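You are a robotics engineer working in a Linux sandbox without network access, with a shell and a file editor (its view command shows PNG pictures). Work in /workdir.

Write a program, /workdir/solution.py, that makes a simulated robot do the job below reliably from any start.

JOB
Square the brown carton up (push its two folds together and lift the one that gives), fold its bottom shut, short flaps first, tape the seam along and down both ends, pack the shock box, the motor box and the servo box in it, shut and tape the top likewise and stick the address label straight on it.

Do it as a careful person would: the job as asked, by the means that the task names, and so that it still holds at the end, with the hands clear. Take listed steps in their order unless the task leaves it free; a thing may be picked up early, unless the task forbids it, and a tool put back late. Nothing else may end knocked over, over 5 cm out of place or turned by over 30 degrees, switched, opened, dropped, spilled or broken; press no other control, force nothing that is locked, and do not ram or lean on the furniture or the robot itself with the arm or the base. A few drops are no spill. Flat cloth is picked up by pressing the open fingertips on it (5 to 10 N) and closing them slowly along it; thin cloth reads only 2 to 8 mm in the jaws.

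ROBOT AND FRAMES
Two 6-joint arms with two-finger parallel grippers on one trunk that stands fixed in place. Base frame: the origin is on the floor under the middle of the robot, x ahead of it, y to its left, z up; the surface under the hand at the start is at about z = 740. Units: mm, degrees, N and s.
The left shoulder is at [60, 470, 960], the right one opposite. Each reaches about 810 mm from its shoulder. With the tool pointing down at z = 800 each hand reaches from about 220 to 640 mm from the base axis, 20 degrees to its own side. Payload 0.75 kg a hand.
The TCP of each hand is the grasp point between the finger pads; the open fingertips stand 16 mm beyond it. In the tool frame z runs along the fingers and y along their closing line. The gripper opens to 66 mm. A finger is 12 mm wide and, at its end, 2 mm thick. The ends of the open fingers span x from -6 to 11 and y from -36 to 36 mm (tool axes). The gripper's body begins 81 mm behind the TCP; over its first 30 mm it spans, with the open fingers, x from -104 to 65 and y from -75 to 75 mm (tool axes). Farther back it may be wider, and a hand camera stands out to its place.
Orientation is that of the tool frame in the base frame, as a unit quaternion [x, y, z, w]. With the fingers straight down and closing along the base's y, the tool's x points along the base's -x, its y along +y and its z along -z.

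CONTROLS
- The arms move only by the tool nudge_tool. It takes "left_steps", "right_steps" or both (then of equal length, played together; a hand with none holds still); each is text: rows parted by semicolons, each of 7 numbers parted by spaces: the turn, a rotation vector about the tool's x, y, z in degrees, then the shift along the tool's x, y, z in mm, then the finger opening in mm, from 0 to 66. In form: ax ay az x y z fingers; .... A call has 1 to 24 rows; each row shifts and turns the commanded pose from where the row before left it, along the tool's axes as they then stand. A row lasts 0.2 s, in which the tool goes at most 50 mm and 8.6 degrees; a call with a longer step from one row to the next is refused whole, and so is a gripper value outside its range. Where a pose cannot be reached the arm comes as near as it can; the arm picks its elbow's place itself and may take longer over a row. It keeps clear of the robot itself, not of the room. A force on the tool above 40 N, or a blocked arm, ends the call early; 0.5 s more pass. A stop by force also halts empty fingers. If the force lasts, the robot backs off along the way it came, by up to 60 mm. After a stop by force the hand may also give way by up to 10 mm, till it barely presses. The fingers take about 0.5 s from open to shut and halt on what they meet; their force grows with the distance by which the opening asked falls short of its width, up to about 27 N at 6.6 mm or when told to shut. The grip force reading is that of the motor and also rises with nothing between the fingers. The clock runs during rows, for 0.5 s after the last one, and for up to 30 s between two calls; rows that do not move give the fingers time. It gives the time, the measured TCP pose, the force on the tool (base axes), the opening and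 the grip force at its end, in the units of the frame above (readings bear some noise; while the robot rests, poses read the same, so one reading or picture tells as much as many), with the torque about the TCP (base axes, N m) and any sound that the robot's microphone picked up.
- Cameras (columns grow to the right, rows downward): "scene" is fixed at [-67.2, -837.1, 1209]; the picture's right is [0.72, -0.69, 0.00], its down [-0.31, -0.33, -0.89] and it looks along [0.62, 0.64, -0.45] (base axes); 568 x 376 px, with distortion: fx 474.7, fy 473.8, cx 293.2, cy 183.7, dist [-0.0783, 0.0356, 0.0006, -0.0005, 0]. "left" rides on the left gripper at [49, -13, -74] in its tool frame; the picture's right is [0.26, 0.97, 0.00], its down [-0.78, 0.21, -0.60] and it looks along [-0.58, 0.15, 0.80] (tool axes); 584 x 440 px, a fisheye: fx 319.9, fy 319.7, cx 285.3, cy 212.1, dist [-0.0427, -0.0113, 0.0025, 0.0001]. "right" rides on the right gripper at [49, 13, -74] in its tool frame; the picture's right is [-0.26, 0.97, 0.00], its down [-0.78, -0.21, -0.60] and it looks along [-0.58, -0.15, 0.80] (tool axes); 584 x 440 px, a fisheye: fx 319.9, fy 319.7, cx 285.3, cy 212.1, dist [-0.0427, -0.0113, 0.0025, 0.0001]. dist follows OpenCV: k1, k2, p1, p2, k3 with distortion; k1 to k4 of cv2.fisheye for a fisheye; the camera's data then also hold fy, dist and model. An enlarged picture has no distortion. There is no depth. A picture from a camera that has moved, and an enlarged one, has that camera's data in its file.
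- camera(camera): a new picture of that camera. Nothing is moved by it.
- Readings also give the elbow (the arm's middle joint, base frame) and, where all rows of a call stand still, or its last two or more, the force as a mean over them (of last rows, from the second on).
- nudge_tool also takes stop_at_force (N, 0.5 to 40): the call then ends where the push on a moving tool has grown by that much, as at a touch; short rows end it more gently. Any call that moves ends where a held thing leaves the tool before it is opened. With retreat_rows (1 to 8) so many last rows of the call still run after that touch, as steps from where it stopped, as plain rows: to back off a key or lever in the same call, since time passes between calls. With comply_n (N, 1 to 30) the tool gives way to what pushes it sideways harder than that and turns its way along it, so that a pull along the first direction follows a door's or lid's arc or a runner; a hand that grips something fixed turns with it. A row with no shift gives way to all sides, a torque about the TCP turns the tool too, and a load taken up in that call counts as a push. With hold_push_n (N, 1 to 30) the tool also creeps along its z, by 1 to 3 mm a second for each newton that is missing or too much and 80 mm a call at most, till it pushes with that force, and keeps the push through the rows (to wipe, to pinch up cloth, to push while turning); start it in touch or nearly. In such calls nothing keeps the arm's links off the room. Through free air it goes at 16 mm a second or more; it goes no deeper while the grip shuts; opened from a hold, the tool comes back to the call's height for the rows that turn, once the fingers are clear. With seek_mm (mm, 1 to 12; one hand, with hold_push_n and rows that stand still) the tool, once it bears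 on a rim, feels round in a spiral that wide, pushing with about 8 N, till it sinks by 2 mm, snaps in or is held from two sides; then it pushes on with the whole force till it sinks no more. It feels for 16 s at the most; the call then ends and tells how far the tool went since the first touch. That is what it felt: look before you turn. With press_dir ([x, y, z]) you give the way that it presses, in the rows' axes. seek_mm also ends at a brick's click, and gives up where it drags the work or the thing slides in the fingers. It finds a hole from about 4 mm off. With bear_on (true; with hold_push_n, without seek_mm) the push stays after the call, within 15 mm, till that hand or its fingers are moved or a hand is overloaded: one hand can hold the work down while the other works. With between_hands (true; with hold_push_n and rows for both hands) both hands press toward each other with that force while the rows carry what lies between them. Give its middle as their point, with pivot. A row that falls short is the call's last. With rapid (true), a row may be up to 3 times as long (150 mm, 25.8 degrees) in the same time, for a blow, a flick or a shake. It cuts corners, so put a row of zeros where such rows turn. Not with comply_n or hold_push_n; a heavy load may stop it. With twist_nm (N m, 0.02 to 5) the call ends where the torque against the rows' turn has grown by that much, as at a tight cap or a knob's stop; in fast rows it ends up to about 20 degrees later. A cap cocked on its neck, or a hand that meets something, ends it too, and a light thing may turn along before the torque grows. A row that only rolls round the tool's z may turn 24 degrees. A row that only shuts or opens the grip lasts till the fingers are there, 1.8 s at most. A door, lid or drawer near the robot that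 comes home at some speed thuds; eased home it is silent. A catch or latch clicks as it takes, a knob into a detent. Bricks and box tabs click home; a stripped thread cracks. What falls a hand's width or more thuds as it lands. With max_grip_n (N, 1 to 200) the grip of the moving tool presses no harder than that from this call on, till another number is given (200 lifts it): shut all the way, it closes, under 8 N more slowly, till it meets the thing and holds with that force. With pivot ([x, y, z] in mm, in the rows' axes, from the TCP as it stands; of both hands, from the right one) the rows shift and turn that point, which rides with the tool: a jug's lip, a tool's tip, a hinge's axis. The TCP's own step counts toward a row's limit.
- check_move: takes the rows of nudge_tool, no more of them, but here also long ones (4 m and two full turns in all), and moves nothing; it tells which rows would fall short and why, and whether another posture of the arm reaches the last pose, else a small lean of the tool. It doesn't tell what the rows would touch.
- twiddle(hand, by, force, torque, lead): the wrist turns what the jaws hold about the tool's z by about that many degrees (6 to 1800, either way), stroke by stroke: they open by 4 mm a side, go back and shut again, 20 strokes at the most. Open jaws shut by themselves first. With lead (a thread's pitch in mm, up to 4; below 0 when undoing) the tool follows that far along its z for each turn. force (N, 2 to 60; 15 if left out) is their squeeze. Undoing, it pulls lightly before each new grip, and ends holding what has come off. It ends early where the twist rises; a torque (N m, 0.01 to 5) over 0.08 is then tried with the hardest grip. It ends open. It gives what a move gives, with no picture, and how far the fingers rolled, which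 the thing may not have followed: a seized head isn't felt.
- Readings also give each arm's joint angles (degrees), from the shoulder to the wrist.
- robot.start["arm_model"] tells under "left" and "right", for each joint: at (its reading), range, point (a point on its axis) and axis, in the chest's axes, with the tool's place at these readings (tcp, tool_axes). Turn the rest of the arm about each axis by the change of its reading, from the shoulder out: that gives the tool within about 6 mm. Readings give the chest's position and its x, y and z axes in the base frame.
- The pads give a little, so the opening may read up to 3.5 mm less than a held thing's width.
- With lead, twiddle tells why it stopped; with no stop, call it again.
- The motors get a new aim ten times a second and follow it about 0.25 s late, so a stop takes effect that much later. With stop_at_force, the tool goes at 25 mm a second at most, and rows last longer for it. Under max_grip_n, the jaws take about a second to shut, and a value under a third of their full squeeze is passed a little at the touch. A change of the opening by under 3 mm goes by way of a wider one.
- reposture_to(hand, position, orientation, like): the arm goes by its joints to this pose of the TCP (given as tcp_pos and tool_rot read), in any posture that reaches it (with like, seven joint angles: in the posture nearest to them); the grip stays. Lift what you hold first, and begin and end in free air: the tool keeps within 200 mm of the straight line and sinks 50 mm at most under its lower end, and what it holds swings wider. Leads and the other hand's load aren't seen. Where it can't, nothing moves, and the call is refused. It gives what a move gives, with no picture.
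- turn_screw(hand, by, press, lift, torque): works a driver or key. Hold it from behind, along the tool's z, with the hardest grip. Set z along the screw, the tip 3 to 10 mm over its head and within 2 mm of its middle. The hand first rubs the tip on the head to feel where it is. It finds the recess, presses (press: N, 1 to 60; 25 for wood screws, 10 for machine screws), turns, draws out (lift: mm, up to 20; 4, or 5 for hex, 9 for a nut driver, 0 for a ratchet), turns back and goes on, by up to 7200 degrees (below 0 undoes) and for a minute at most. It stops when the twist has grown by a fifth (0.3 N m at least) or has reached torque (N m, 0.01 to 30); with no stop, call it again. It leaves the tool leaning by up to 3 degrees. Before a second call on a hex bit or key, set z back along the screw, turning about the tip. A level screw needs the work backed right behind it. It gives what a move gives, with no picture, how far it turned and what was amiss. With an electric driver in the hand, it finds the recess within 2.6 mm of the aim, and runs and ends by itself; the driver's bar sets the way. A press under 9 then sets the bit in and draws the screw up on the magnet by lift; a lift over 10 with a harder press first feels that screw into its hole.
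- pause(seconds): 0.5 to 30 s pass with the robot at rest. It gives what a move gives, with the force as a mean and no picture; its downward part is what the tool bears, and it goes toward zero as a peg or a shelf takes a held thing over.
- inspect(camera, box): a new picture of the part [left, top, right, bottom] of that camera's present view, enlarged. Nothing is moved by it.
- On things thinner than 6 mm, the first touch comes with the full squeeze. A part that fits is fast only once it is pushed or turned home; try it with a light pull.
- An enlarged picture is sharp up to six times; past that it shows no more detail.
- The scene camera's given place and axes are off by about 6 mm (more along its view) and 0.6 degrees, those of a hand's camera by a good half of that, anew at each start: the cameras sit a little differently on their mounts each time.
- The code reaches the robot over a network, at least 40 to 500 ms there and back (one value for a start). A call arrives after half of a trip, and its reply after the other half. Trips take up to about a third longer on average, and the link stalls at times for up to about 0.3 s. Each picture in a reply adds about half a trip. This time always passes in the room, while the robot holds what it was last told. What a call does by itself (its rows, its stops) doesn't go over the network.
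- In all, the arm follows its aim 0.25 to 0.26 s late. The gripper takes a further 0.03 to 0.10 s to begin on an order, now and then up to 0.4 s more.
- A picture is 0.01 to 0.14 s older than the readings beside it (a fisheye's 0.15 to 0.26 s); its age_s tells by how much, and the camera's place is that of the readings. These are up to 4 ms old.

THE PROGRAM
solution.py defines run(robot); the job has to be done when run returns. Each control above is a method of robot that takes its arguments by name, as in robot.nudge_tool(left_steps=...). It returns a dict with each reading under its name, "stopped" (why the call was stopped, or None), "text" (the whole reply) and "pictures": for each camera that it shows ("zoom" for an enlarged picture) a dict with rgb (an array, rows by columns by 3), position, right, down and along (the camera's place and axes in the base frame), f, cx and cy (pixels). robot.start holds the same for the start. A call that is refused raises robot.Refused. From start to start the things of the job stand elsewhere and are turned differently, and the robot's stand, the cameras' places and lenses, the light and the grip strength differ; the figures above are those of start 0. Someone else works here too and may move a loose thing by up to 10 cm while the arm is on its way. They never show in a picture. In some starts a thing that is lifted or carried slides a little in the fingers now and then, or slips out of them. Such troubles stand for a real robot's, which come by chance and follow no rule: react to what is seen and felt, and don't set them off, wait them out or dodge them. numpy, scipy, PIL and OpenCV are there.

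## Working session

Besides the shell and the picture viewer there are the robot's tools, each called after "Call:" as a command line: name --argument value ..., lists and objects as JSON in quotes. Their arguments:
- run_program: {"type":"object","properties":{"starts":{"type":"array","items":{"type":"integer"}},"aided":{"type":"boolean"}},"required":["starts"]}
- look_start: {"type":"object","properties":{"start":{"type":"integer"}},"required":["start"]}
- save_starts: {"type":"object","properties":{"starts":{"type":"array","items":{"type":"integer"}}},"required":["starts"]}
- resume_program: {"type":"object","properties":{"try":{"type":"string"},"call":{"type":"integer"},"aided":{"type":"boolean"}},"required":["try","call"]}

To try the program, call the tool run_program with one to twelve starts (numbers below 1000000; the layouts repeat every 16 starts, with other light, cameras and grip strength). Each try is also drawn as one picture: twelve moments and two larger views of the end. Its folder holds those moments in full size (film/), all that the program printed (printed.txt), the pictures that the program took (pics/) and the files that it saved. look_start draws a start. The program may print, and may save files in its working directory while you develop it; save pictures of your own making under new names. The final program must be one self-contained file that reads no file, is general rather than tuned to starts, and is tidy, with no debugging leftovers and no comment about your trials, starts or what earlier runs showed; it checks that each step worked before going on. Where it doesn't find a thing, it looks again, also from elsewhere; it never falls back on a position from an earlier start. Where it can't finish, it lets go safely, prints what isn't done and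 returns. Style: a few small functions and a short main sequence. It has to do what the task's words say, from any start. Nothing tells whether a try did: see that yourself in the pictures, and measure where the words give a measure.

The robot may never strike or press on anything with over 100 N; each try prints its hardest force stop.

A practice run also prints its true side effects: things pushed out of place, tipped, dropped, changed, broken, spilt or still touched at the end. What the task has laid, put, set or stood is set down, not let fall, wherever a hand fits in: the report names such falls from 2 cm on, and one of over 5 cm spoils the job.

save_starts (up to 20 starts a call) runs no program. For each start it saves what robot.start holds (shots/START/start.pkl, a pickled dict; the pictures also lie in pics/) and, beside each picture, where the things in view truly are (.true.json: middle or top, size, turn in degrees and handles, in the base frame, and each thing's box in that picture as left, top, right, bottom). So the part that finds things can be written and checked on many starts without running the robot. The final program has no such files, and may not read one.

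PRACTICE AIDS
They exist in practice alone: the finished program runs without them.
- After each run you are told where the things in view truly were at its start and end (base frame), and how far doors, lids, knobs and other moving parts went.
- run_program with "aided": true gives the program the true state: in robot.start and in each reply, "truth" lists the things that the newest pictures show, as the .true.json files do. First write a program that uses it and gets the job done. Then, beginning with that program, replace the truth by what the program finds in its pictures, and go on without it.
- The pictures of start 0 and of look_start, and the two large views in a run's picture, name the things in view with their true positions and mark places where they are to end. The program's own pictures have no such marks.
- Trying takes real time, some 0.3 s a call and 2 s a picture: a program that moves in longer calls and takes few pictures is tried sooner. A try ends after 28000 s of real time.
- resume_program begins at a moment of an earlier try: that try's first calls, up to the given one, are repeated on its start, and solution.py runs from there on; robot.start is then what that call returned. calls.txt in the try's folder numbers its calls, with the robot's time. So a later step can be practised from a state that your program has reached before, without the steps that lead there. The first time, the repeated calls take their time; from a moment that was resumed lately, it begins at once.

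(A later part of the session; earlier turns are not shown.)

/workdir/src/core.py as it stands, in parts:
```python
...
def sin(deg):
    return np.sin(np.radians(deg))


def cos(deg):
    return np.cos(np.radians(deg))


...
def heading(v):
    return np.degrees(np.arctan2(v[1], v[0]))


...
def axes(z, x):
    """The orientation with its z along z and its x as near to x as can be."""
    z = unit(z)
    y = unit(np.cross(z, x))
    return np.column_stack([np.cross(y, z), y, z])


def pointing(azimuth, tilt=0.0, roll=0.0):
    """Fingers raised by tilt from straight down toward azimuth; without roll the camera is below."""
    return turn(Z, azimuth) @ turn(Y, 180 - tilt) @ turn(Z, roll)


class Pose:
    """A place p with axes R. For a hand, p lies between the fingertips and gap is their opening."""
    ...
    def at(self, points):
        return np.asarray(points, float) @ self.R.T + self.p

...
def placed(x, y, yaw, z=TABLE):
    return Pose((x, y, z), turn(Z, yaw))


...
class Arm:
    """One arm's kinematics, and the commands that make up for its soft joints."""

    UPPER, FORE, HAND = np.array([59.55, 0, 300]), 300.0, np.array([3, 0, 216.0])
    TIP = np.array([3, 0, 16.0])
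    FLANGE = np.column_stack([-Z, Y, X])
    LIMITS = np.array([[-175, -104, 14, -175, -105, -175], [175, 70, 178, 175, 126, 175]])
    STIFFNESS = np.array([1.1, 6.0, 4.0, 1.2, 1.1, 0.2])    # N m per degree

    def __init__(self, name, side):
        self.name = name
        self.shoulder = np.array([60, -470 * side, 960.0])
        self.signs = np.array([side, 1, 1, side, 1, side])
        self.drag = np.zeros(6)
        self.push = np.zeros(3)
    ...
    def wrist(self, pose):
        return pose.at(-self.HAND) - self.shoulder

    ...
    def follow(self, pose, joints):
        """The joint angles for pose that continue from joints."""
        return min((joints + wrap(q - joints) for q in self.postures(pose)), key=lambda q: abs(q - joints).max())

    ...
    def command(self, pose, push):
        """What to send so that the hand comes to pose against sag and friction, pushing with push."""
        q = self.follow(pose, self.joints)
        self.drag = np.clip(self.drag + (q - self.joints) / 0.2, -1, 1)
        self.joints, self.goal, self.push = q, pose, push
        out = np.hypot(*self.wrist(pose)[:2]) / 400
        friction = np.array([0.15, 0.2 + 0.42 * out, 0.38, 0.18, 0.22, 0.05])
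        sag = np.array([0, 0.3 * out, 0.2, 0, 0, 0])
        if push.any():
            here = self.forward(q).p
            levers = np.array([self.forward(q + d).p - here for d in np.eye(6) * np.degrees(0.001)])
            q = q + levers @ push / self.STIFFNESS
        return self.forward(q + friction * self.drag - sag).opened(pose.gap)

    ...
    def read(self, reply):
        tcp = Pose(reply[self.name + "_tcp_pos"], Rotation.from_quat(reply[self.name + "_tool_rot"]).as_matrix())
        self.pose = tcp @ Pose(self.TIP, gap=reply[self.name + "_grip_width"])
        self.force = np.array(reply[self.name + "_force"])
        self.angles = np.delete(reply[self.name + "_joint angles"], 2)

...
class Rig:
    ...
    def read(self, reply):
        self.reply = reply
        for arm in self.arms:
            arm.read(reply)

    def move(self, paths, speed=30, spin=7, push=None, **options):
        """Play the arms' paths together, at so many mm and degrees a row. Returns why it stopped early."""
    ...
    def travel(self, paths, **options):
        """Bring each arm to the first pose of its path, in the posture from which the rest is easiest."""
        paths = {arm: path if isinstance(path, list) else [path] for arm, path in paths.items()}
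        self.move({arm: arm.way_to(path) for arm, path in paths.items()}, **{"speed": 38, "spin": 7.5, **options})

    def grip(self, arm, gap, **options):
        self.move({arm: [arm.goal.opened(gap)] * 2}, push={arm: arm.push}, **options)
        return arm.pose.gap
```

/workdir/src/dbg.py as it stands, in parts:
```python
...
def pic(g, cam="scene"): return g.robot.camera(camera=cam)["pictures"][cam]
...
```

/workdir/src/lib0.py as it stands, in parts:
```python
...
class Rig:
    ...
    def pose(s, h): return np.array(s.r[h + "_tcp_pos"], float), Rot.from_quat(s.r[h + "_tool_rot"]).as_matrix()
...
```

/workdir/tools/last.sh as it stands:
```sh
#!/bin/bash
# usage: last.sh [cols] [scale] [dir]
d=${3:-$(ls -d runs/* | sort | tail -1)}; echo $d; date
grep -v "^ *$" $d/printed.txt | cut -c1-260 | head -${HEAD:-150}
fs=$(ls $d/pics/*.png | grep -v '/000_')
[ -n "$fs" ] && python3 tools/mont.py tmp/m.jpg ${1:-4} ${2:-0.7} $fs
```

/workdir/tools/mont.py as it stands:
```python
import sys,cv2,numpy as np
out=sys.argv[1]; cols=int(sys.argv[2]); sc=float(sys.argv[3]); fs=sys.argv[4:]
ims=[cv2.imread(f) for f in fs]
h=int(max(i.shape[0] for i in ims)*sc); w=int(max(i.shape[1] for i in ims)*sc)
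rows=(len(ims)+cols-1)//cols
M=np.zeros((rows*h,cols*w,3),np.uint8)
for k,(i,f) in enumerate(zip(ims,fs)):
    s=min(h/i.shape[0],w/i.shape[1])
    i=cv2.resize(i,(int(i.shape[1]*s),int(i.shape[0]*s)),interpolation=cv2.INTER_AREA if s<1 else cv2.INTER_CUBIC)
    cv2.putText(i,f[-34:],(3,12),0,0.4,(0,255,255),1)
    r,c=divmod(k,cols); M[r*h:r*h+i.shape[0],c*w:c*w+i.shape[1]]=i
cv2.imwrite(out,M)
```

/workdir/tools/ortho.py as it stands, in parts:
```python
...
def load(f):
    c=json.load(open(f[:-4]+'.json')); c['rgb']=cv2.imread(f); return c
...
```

Call:
run_program --starts '[6]' --aided true

```text
start 6: the program ran to its end; ended at 30 s after 19 calls; force stops 0; side effects: parcel left is still touched; picture: runs/024_start6/film.png
truly, at the start (base frame, mm): brown carton middle [503.0, -113.0, 742.0], turned -97.0 degrees; shock box middle [409.0, 196.0, 758.0], turned -77.0 degrees; brown carton inside top [459.0, -108.0, 818.0], turned -97.0 degrees; motor box middle [344.0, 120.0, 767.0], turned -77.0 degrees; servo box middle [319.0, 233.0, 762.0], turned -77.0 degrees; address label middle [585.0, 154.0, 815.0], turned -96.0 degrees; spares board middle [370.0, 177.0, 743.0], turned -77.0 degrees; brown carton left bottom flap middle [423.0, -73.0, 748.0], turned to 0.0 degrees (shut 90.0, open 0.0); brown carton front bottom flap middle [415.0, -103.0, 742.0], turned to 0.0 degrees (shut 90.0, open 0.0); brown carton back bottom flap middle [398.0, -252.0, 751.0], turned to 0.0 degrees (shut 90.0, open 0.0); brown carton left wall middle [507.0, -83.0, 748.0], turned to 2.0 degrees (shut 90.0, open 0.0); label feeder middle [611.0, 151.0, 777.0], turned -96.0 degrees; brown carton right bottom flap middle [398.0, -282.0,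 744.0], turned to -0.0 degrees (shut 90.0, open 0.0); brown carton back wall middle [486.0, -262.0, 751.0], turned to 178.0 degrees (shut 90.0, open 0.0); brown carton left top flap middle [591.0, -93.0, 748.0], turned to 0.0 degrees (shut 90.0, open 0.0); brown carton front top flap middle [592.0, -124.0, 742.0], turned to 0.0 degrees (shut 90.0, open 0.0)
truly, at the end (base frame, mm): brown carton middle [518.0, -114.0, 742.0], turned -91.0 degrees; shock box middle [409.0, 196.0, 758.0], turned -77.0 degrees; brown carton inside top [473.0, -113.0, 818.0], turned -91.0 degrees; motor box middle [344.0, 120.0, 767.0], turned -77.0 degrees; servo box middle [319.0, 233.0, 762.0], turned -77.0 degrees; address label middle [585.0, 154.0, 815.0], turned -96.0 degrees; brown carton left wall middle [518.0, -84.0, 748.0], turned to 2.0 degrees (shut 90.0, open 0.0); brown carton back bottom flap middle [430.0, -262.0, 768.0], turned to -25.9 degrees (shut 90.0, open 0.0); brown carton left bottom flap middle [433.0, -82.0, 748.0], turned to 0.0 degrees (shut 90.0, open 0.0); brown carton right bottom flap middle [430.0, -292.0, 745.0], turned to 1.1 degrees (shut 90.0, open 0.0); brown carton front bottom flap middle [429.0, -112.0, 742.0], turned to 0.1 degrees (shut 90.0, open 0.0); brown carton left top flap middle [603.0, -85.0, 748.0], turned to 0.0 degrees (shut 90.0, open 0.0); brown carton back wall middle [515.0, -264.0, 751.0], turned to 178.0 degrees (shut 90.0, open 0.0); brown carton front top flap middle [607.0, -115.0, 742.0], turned to 0.0 degrees (shut 90.0, open 0.0); brown carton back top flap middle [604.0, -265.0, 751.0], turned to 0.0 degrees (shut 90.0, open 0.0); red tape gun middle [435.0, -467.0, 769.0], turned -4.0 degrees
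truly, parts that move: brown carton left bottom flap turns from 90 (shut) to 0 (open) degrees: 0 at the start, 0 to 0 on the way, 0 at the end; brown carton front bottom flap turns from 90 (shut) to 0 (open) degrees: 0 at the start, 0 to 0.1 on the way, 0.1 at the end; brown carton back bottom flap turns from 90 (shut) to 0 (open) degrees: 0 at the start, -55.1 to 0 on the way, -25.9 at the end; brown carton left wall turns from 90 (shut) to 0 (open) degrees: 2 at the start, 2 to 2 on the way, 2 at the end; brown carton right bottom flap turns from 90 (shut) to 0 (open) degrees: -0 at the start, -0 to 1.1 on the way, 1.1 at the end; brown carton back wall turns from 90 (shut) to 0 (open) degrees: 178 at the start, 178 to 178 on the way, 178 at the end; brown carton left top flap turns from 90 (shut) to 0 (open) degrees: 0 at the start, 0 to 0 on the way, 0 at the end; brown carton front top flap turns from 90 (shut) to 0 (open) degrees: 0 at the start, 0 to 0 on the way, 0 at the end
 rbf=1
17 main r [417 -260 806] e[-8.  4.5 -4.6] r[-1 1 3] F[-10 -3  6] g4.8
18   T: carton[ 518 -114  742]y-91.0t0 bbf=-55 in[ 473 -113  818]
19 main r [418 -260 807] e[-7.3 4.4 -4. ] r[-1 1 3] F[0 0 -1] g65.9 right hand out of reach, approached as far as the arm can: row 1 (row 1: the arm can't take that pose from this posture; short by 0.0 mm and 4.0 degre
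FAILED a hand cannot reach its place
```

```bash
cd /workdir; tools/last.sh 4 0.65
```

```text
runs/024_start6
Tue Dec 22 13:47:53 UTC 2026
4   T: label[585 154 815]y-96.0t0 carton[ 503 -113  742]y-97.0t0 bbf=0 bw=178 fbf=0 ftf=0 in[ 459 -108  818] lbf=0 ltf=0 lw=2 rbf=0 feeder[611 151 777]y-96.0t0 motor[344 120 767]y-77.0t0 servo[319 233 762]y-77.0t0 shock[409 196 758]y-77.0t0 board[370 177 743]y
5 main l [487 -65 838] e[-1.9  0.6 -11.3] r[1 0 0] F[-3 4 0] g0.0
5 main r [373 -206 868] e[-1.6 -0.4 -5.7] r[0 1 0] F[3 3 -3] g66.1
6 main l [487 -65 838] e[-1.9  0.6 -11.4] r[1 1 0] F[-3 4 0] g0.0
6 main r [365 -252 864] e[-1.4 -2.1 -3.4] r[0 0 0] F[3 4 -2] g66.1
[ 59.9   9.  137.   97.7 -46.8  44.5] [ 59.9   8.7 136.8  97.5 -47.   44.4]
7 main l [485 -62 758] e[-4.  3.5 -10.7] r[1 1 0] F[0 -1 2] g0.0
7 main r [365 -252 784] e[-1.8 -1.7 -3.4] r[0 0 0] F[-1 -3 3] g66.1
8 main l [488 -68 752] e[-0.2 -2.1 3.3] r[0 0 0] F[-7 9 12] g0.0
8 main r [365 -252 772] e[-1.4 -1.2 -3.7] r[0 0 0] F[-2 -3 3] g66.1
9 main l [489 -68 752] e[0.2 -2.6 3. ] r[0 0 0] F[4 -4 20] g0.0
10 main r [365 -251 770] e[-1.8 -0.3 3.2] r[-1 0 1] F[-13 -8 24] g64.5
2.2444732562107674
11   T: carton[ 508 -120  742]y-97.0t0 btf=0 in[ 463 -114  818] gun[ 435 -467  769]y-4.0t0
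12 main r [367 -252 770] e[-5.  5.7 -2.4] r[0 0 1] F[-3 4 1] g65.7
13 main r [389 -255 770] e[-6.5 5.1 -2.8] r[-1 0 1] F[-11 -2 10] g65.6
14   T: carton[ 507 -119  742]y-97.0t0
15 main r [391 -260 767] e[-4.3 0.6 -6.3] r[-2 1 1] F[-5 -3 2] g5.3
16   T: carton[ 516 -115  742]y-92.0t0 bbf=-12 in[ 471 -113  818] rbf=1
17 main r [417 -260 806] e[-8.  4.5 -4.6] r[-1 1 3] F[-10 -3  6] g4.8
18   T: carton[ 518 -114  742]y-91.0t0 bbf=-55 in[ 473 -113  818]
19 main r [418 -260 807] e[-7.3 4.4 -4. ] r[-1 1 3] F[0 0 -1] g65.9 right hand out of reach, approached as far as the arm can: row 1 (row 1: the arm can't take that pose from this posture; short by 0.0 mm and 4.0 degre
FAILED a hand cannot reach its place
```

View /workdir/tmp/m.jpg

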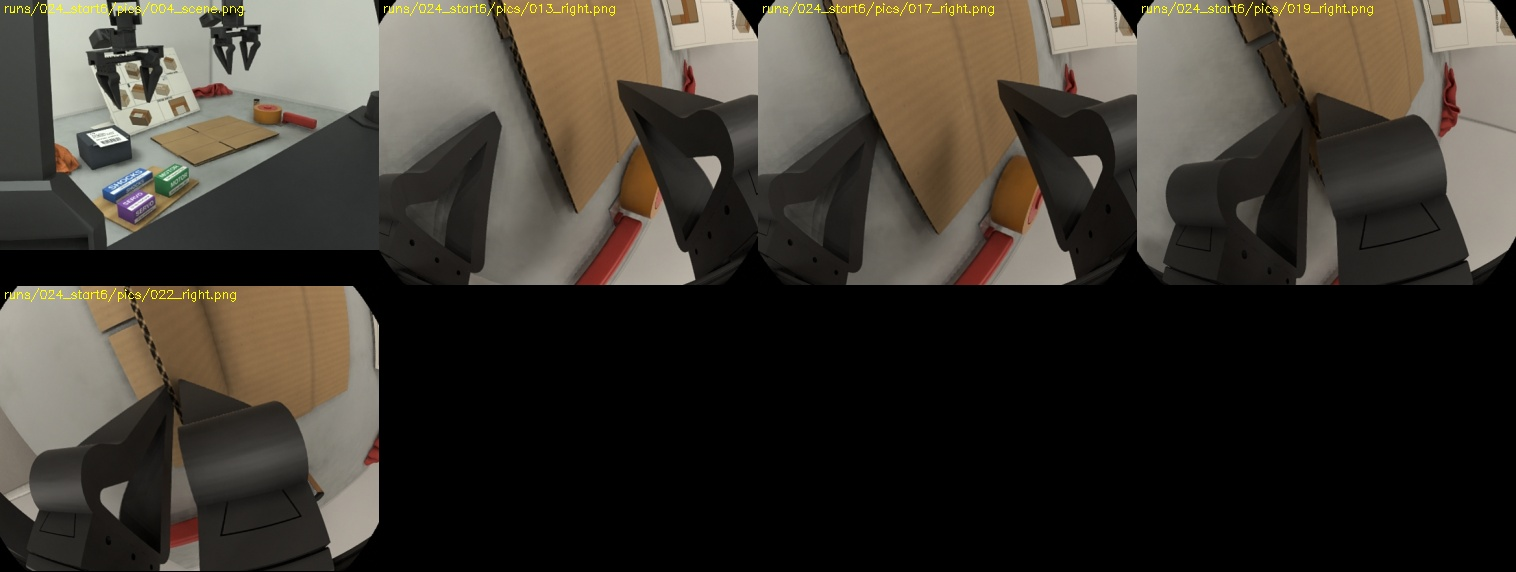

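```bash
cd /workdir; cat > tools/jerr.py <<'EOF'
import sys,pickle; sys.path.insert(0,'src')
from core import *
np.set_printoptions(precision=2,suppress=True,linewidth=200)
arms=Arm('left',-1),Arm('right',1)
for d in sys.argv[1:]:
  for n,k,kw,r,st in pickle.load(open(d+'/log.pkl','rb')):
    if k=='nudge_tool':
        for a,s in zip(arms,st):
            if np.array_equal(s[7],getattr(a,'last',0)): continue
            a.last=s[7]; a.read(r); print(n,a.name[0],np.round(a.angles).astype(int),a.follow(a.pose,a.angles)-s[7],np.round(s[5],1),round(np.hypot(*a.wrist(a.pose)[:2])/400,2))
EOF
python3 tools/jerr.py runs/024_start6; python3 -c "
import pickle;s=pickle.load(open('shots/6/start.pkl','rb'));print([ (j['range']) for j in s['arm_model']['right']['joints']] if 'joints' in s['arm_model']['right'] else s['arm_model']['right'])"
```

```text
5 l [52 55 47  0 46  0] [ 0.17  1.08 -0.3  -0.33  0.23  0.25] [ 1.   1.  -1.   0.2 -1.  -1. ] 1.43
5 r [ 60  10 133  93 -40  45] [ 0.04  0.69 -0.04  0.48  0.32 -0.24] [ 1. -1.  1.  1. -1. -1.] 0.72
6 r [ 60   9 137  98 -47  44] [-0.01  0.35  0.19  0.31  0.04 -0.11] [ 1. -1.  1.  1. -1. -1.] 0.68
7 l [52 61 51  0 37  0] [ 0.14  0.45  0.8  -0.31 -0.12  0.31] [ 1.   1.   1.   0.2 -1.  -1. ] 1.42
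7 r [ 60  26 137  82 -47  68] [0.05 0.42 0.13 0.13 0.17 0.13] [ 1.  1. -1. -1. -1.  1.] 0.68
8 l [52 63 49  0 35  0] [ 0.12 -0.07 -0.46  0.03  0.35 -0.02] [ 1.   1.  -0.8  0.2 -1.  -1. ] 1.43
8 r [ 60  28 136  79 -47  71] [ 0.02  0.58  0.17 -0.5   0.06  0.55] [ 1.  1. -1. -1. -1.  1.] 0.68
10 r [ 60  29 136  79 -48  71] [ 0.6  -0.4   0.36  0.5  -0.75 -1.43] [ 1.  1. -1. -1. -1.  1.] 0.68
12 r [ 59  29 137  77 -47  72] [ 1.17  0.38 -0.14  0.26  0.13  0.07] [-1. -1.  1. -1.  1. -1.] 0.68
13 r [ 55  29 135  74 -46  70] [ 1.18  0.21  0.3  -0.13  0.23 -0.21] [-1.  1. -1. -1.  1. -1.] 0.7
17 r [ 34  20 112 167 -40 -42] [ 1.43  0.44  0.34 -0.83 -0.41 -0.88] [-1.  1. -1.  1. -1. -1.] 0.95
{'at': [53.25, 22.41, 0.0, 68.98, -0.01, 89.59, 52.93], 'range': [[-175.0, 175.0], [-104.0, 70.0], [0.0, 0.0], [2.0, 178.0], [-175.0, 175.0], [-105.0, 126.0], [-175.0, 175.0]], 'point': [[60.0, -470.0, -48.0], [60.0, -470.0, 0.0], [60.0, -470.0, 0.0], [161.4, -334.3, 254.7], [281.0, -174.1, 249.8], [340.8, -94.0, 247.4], [339.8, -95.4, 142.7]], 'axis': [[0.0, 0.0, 1.0], [-0.8012, 0.5983, 0.0], [0.0, 0.0, 0.0], [-0.8012, 0.5983, 0.0], [0.5982, 0.801, -0.0242], [-0.8012, 0.5983, -0.0002], [-0.0101, -0.0138, -0.9999]], 'slides': [False, False, False, False, False, False, False], 'tcp': [338.9, -96.7, 47.7], 'tool_axes': [[-0.9999, -0.0047, 0.0093], [-0.0048, 0.9999, -0.0137], [-0.0093, -0.0138, -0.9999]]}
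```

```bash
cd /workdir; sed -i 's/sag = np.array(\[0, 0.3 \* out, 0.2, 0, 0, 0\])/sag = np.array([0, 0.25 + 0.67 * out, 0.35, 0, 0, 0])/; s/0.2 + 0.42 \* out, 0.38/0.2 + 0.42 * out, 0.3/; s/\[\[-175, -104, 14, -175, -105, -175\], \[175, 70, 178, 175, 126, 175\]\]/[[-175, -104, 14, -165, -105, -175], [175, 70, 178, 165, 126, 175]]/' src/core.py
cat > src/e1.py <<'EOF'
def flat(g):
    t=g.robot.truth["brown carton"]; C=placed(*t["centre"][:2],t["yaw"]+90)
    return C@Pose((0,107,0))      # origin: middle of the left fold; x along the tube, -y across to the right fold
def main(g):
    L,R=g.arms; pic(g); C=flat(g); S=270
    P=C.at((-20,-62,9)); hold=Pose(P,pointing(heading(P-L.shoulder),33),0)
    sg=np.sign(pointing(0,52,90)[2,1])
    low=lambda d,z,w=66: C@Pose((d,-S,z),pointing(0,52,90))@Pose((0,(w/2+2)*sg,0),gap=w)
    g.travel({R:low(-140,100)}); g.travel({L:hold+Z*100})
    g.move({L:hold+Z*20,R:low(-140,20)})
    g.move({L:hold,R:low(-140,8)},speed=8)
    g.move({L:[hold]*5},push={L:-Z*12})
    g.move({R:low(-140,1)},speed=3)
    z0=1+(R.pose.p-R.goal.p)[2]; pic(g,"right"); C=flat(g)
    g.move({R:[low(-140,z0+3),low(-119,z0+3)]},speed=4); pic(g,"right")
    g.grip(R,0); pic(g,"right"); C=flat(g)
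    along=lambda r,phi,tilt,gap: C@Pose((-51-r*cos(phi),-S,10.5+r*sin(phi)),pointing(0,tilt,90),gap)
    g.move({R:[along(70,30,48,0),along(70,45,42,0),along(70,58,36,0)]},speed=6)
    g.grip(R,24); pic(g,"right"); C=flat(g)
    g.move({R:[along(55,55,40,24),along(35,42,48,24),along(15,45,50,20)]},speed=6); pic(g,"right")
    g.grip(R,0); pic(g,"right"); C=flat(g)
    g.move({L:[hold+Z*60,hold+(-80,200,200)]})
    def held(F,al,th,phi):
        d1=-Y*cos(al)+Z*sin(al); d2=-Y*cos(al-th)+Z*sin(al-th); n=Y*sin(al-th)+Z*cos(al-th)
        z=X*cos(phi)-n*sin(phi)
        return C@Pose(F+d1*152+d2*(S-152)-X*51-z*15,axes(z,-d2))
    F0=Z*5; F1=-Y*200+Z*3
    g.move({R:[held(F0+(F1-F0)*k/8+Z*min(20,10*k),2+108*k/8,2,max(10,40-6*k)) for k in range(1,9)]},speed=25,spin=6); pic(g)
    for ths in ((2,10,20),(30,45,60),(75,90),(105,120),(105,95)):
        g.move({R:[held(F1,110+.35*t,t,5) for t in ths]},speed=10,spin=4); pic(g)
    g.move({R:held(F1+Z*40,142,90,5)},speed=10); pic(g)
EOF
python3 tools/mk.py e1.py 6
```

```text
call 24 left/LONGROW=1 l[ 41   5 106  10  35 -16]
```

Call:
run_program --starts '[6]' --aided true

```text
start 6: the program ran to its end; ended at 60 s after 38 calls; force stops 0; side effects: parcel back bottom is still touched; picture: runs/025_start6/film.png
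truly, at the start (base frame, mm): brown carton middle [503.0, -113.0, 742.0], turned -97.0 degrees; shock box middle [409.0, 196.0, 758.0], turned -77.0 degrees; brown carton inside top [459.0, -108.0, 818.0], turned -97.0 degrees; motor box middle [344.0, 120.0, 767.0], turned -77.0 degrees; servo box middle [319.0, 233.0, 762.0], turned -77.0 degrees; address label middle [585.0, 154.0, 815.0], turned -96.0 degrees; spares board middle [370.0, 177.0, 743.0], turned -77.0 degrees; brown carton left bottom flap middle [423.0, -73.0, 748.0], turned to 0.0 degrees (shut 90.0, open 0.0); brown carton front bottom flap middle [415.0, -103.0, 742.0], turned to 0.0 degrees (shut 90.0, open 0.0); brown carton back bottom flap middle [398.0, -252.0, 751.0], turned to 0.0 degrees (shut 90.0, open 0.0); brown carton left wall middle [507.0, -83.0, 748.0], turned to 2.0 degrees (shut 90.0, open 0.0); label feeder middle [611.0, 151.0, 777.0], turned -96.0 degrees; brown carton right bottom flap middle [398.0, -282.0, 744.0], turned to -0.0 degrees (shut 90.0, open 0.0); brown carton back wall middle [486.0, -262.0, 751.0], turned to 178.0 degrees (shut 90.0, open 0.0); brown carton left top flap middle [591.0, -93.0, 748.0], turned to 0.0 degrees (shut 90.0, open 0.0); brown carton front top flap middle [592.0, -124.0, 742.0], turned to 0.0 degrees (shut 90.0, open 0.0)
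truly, at the end (base frame, mm): brown carton middle [549.0, -209.0, 824.0], turned -84.0 degrees; shock box middle [409.0, 196.0, 758.0], turned -77.0 degrees; brown carton inside top [493.0, -158.0, 871.0], turned -84.0 degrees; motor box middle [344.0, 120.0, 767.0], turned -77.0 degrees; servo box middle [319.0, 233.0, 762.0], turned -77.0 degrees; address label middle [585.0, 154.0, 815.0], turned -96.0 degrees; brown carton back bottom flap middle [443.0, -146.0, 960.0], turned to -12.5 degrees (shut 90.0, open 0.0); brown carton back wall middle [531.0, -138.0, 959.0], turned to 112.3 degrees (shut 90.0, open 0.0); brown carton right bottom flap middle [464.0, -255.0, 968.0], turned to 1.1 degrees (shut 90.0, open 0.0); brown carton right wall middle [548.0, -242.0, 972.0], turned to 67.7 degrees (shut 90.0, open 0.0); brown carton left bottom flap middle [449.0, -119.0, 807.0], turned to 1.0 degrees (shut 90.0, open 0.0); brown carton front bottom flap middle [461.0, -222.0, 820.0], turned to 1.2 degrees (shut 90.0, open 0.0); brown carton back top flap middle [619.0, -123.0, 962.0], turned to 0.0 degrees (shut 90.0, open 0.0); brown carton left wall middle [532.0, -104.0, 810.0], turned to 67.7 degrees (shut 90.0, open 0.0); brown carton right top flap middle [631.0, -228.0, 976.0], turned to 0.4 degrees (shut 90.0, open 0.0); spares board middle [370.0, 177.0, 743.0], turned -77.0 degrees
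truly, parts that move: brown carton left bottom flap turns from 90 (shut) to 0 (open) degrees: 0 at the start, 0 to 1 on the way, 1 at the end; brown carton front bottom flap turns from 90 (shut) to 0 (open) degrees: 0 at the start, 0 to 1.2 on the way, 1.2 at the end; brown carton back bottom flap turns from 90 (shut) to 0 (open) degrees: 0 at the start, -50.3 to 0 on the way, -12.5 at the end; brown carton left wall turns from 90 (shut) to 0 (open) degrees: 2 at the start, 2 to 120.6 on the way, 67.7 at the end; brown carton right bottom flap turns from 90 (shut) to 0 (open) degrees: -0 at the start, -0 to 1.1 on the way, 1.1 at the end; brown carton back wall turns from 90 (shut) to 0 (open) degrees: 178 at the start, 59.4 to 178 on the way, 112.3 at the end; brown carton left top flap turns from 90 (shut) to 0 (open) degrees: 0 at the start, -0.2 to 1.2 on the way, 1.2 at the end; brown carton front top flap turns from 90 (shut) to 0 (open) degrees: 0 at the start, -0.3 to 0.6 on the way, -0.3 at the end
.7] r[1 0 0] F[0 2 3] g2.4
34   T: carton[ 548 -276  794]y-85.0t29 bbf=-9 bw=59 fbf=1 in[ 497 -244  860] lbf=1 lw=121
35 main r [453 -160 920] e[-1.3 -0.6 -2.9] r[0 1 0] F[-1 0 -4] g2.4
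36   T: carton[ 548 -264  818]y-84.0t46 bbf=-10 bw=84 lw=96
37 main r [453 -156 966] e[-1.2 -1.2 -4.8] r[0 0 0] F[0 0 -4] g2.4
38   T: carton[ 549 -209  824]y-84.0t50 bbf=-12 bw=112 in[ 493 -158  871] lw=68 rw=68
```

```bash
cd /workdir; tools/last.sh 5 0.52
```

```text
runs/025_start6
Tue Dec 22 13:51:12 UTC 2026
4   T: label[585 154 815]y-96.0t0 carton[ 503 -113  742]y-97.0t0 bbf=0 bw=178 fbf=0 ftf=0 in[ 459 -108  818] lbf=0 ltf=0 lw=2 rbf=0 feeder[611 151 777]y-96.0t0 motor[344 120 767]y-77.0t0 servo[319 233 762]y-77.0t0 shock[409 196 758]y-77.0t0 board[370 177 743]y
5 main r [374 -215 874] e[0.4 0.3 -0.2] r[0 0 0] F[2 4 -4] g66.1
6 main r [366 -259 867] e[-0.  0.9 -0.8] r[0 0 0] F[3 4 -4] g66.1
7 main l [485 -65 846] e[-3.2 1.1 -2.7] r[0 0 0] F[-6 7 0] g0.0
8 main l [487 -66 767] e[-1.7 0. -2.2] r[0 0 0] F[1 0 2] g0.0
8 main r [365 -260 789] e[-0.4 0.4 1.1] r[0 0 0] F[-1 -2 3] g66.1
9 main l [488 -67 753] e[-1. -1.4 3.6] r[0 0 0] F[-5 7 6] g0.0
9 main r [365 -259 776] e[-0.2 1.1 0.3] r[0 0 0] F[-2 -2 3] g66.1
10 main l [488 -68 752] e[-0.7 -2.  3.2] r[0 0 0] F[0 -1 14] g0.0
11 main r [365 -259 771] e[-0.6 1.3 2. ] r[0 0 0] F[-7 -4 12] g65.5
12   T: carton[ 505 -116  742]y-97.0t0 btf=0 in[ 461 -111  818] gun[ 435 -467  769]y-4.0t0
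13 main r [386 -265 773] e[-2.9 1. -1. ] r[0 0 0] F[-6 -3 4] g66.1
15 main r [386 -266 771] e[-2.3 0.1 -2.8] r[-1 1 1] F[-4 -3 1] g4.9
16   T: carton[ 512 -112  742]y-93.0t0 bbf=-15 in[ 468 -110  818] rbf=1
17 main r [411 -268 805] e[-5.  1.7 -4.9] r[0 0 1] F[-2 1 -7] g2.4
18 main r [412 -269 806] e[-4.  1.2 -4.2] r[0 0 0] F[-1 1 -6] g23.8
19   T: carton[ 514 -111  742]y-92.0t0 bbf=-43 in[ 469 -110  818]
20 main r [446 -271 761] e[-0.8 1.  0.3] r[0 0 0] F[-2 -2 3] g19.8
21   T: carton[ 520 -108  742]y-88.0t0 bbf=-22 in[ 475 -109  818]
22 main r [452 -271 768] e[5.4 0.8 7.1] r[0 -1 1] F[-5 -4 11] g3.2
23   T: carton[ 519 -108  742]y-88.0t0 bbf=-35
24 main l [409 135 949] e[0.7 0.6 -0.5] r[0 0 0] F[4 -4 -1] g0.0
25 main r [451 -110 1016] e[-2.  2.4 -1.1] r[0 0 0] F[-3 -4 2] g2.3
26   T: carton[ 516 -151  858]y69.0t104 bbf=-19 bw=177 ftf=1 in[457 -86 847] lw=3
27 main r [451 -117 998] e[-2.1 1.6 2.7] r[-1 0 0] F[1 5 0] g2.4
28   T: carton[ 529 -160  847]y79.0t98 bbf=-8 bw=169 ftf=0 in[478 -88 838] ltf=1 lw=11
29 main r [453 -139 974] e[-1.1 2.2 4.7] r[-1 0 0] F[0 2 4] g2.4
30   T: carton[ 545 -209  840]y-81.0t71 bbf=-11 bw=126 in[ 489 -144  865] lw=54
31 main r [452 -151 934] e[-2.7 5.6 3. ] r[1 0 1] F[0 3 5] g2.4
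32   T: carton[ 547 -245  821]y-84.0t49 bbf=-10 bw=92 lw=88
33 main r [454 -164 881] e[-1.6 4.4 2.7] r[1 0 0] F[0 2 3] g2.4
34   T: carton[ 548 -276  794]y-85.0t29 bbf=-9 bw=59 fbf=1 in[ 497 -244  860] lbf=1 lw=121
35 main r [453 -160 920] e[-1.3 -0.6 -2.9] r[0 1 0] F[-1 0 -4] g2.4
36   T: carton[ 548 -264  818]y-84.0t46 bbf=-10 bw=84 lw=96
37 main r [453 -156 966] e[-1.2 -1.2 -4.8] r[0 0 0] F[0 0 -4] g2.4
38   T: carton[ 549 -209  824]y-84.0t50 bbf=-12 bw=112 in[ 493 -158  871] lw=68 rw=68
```

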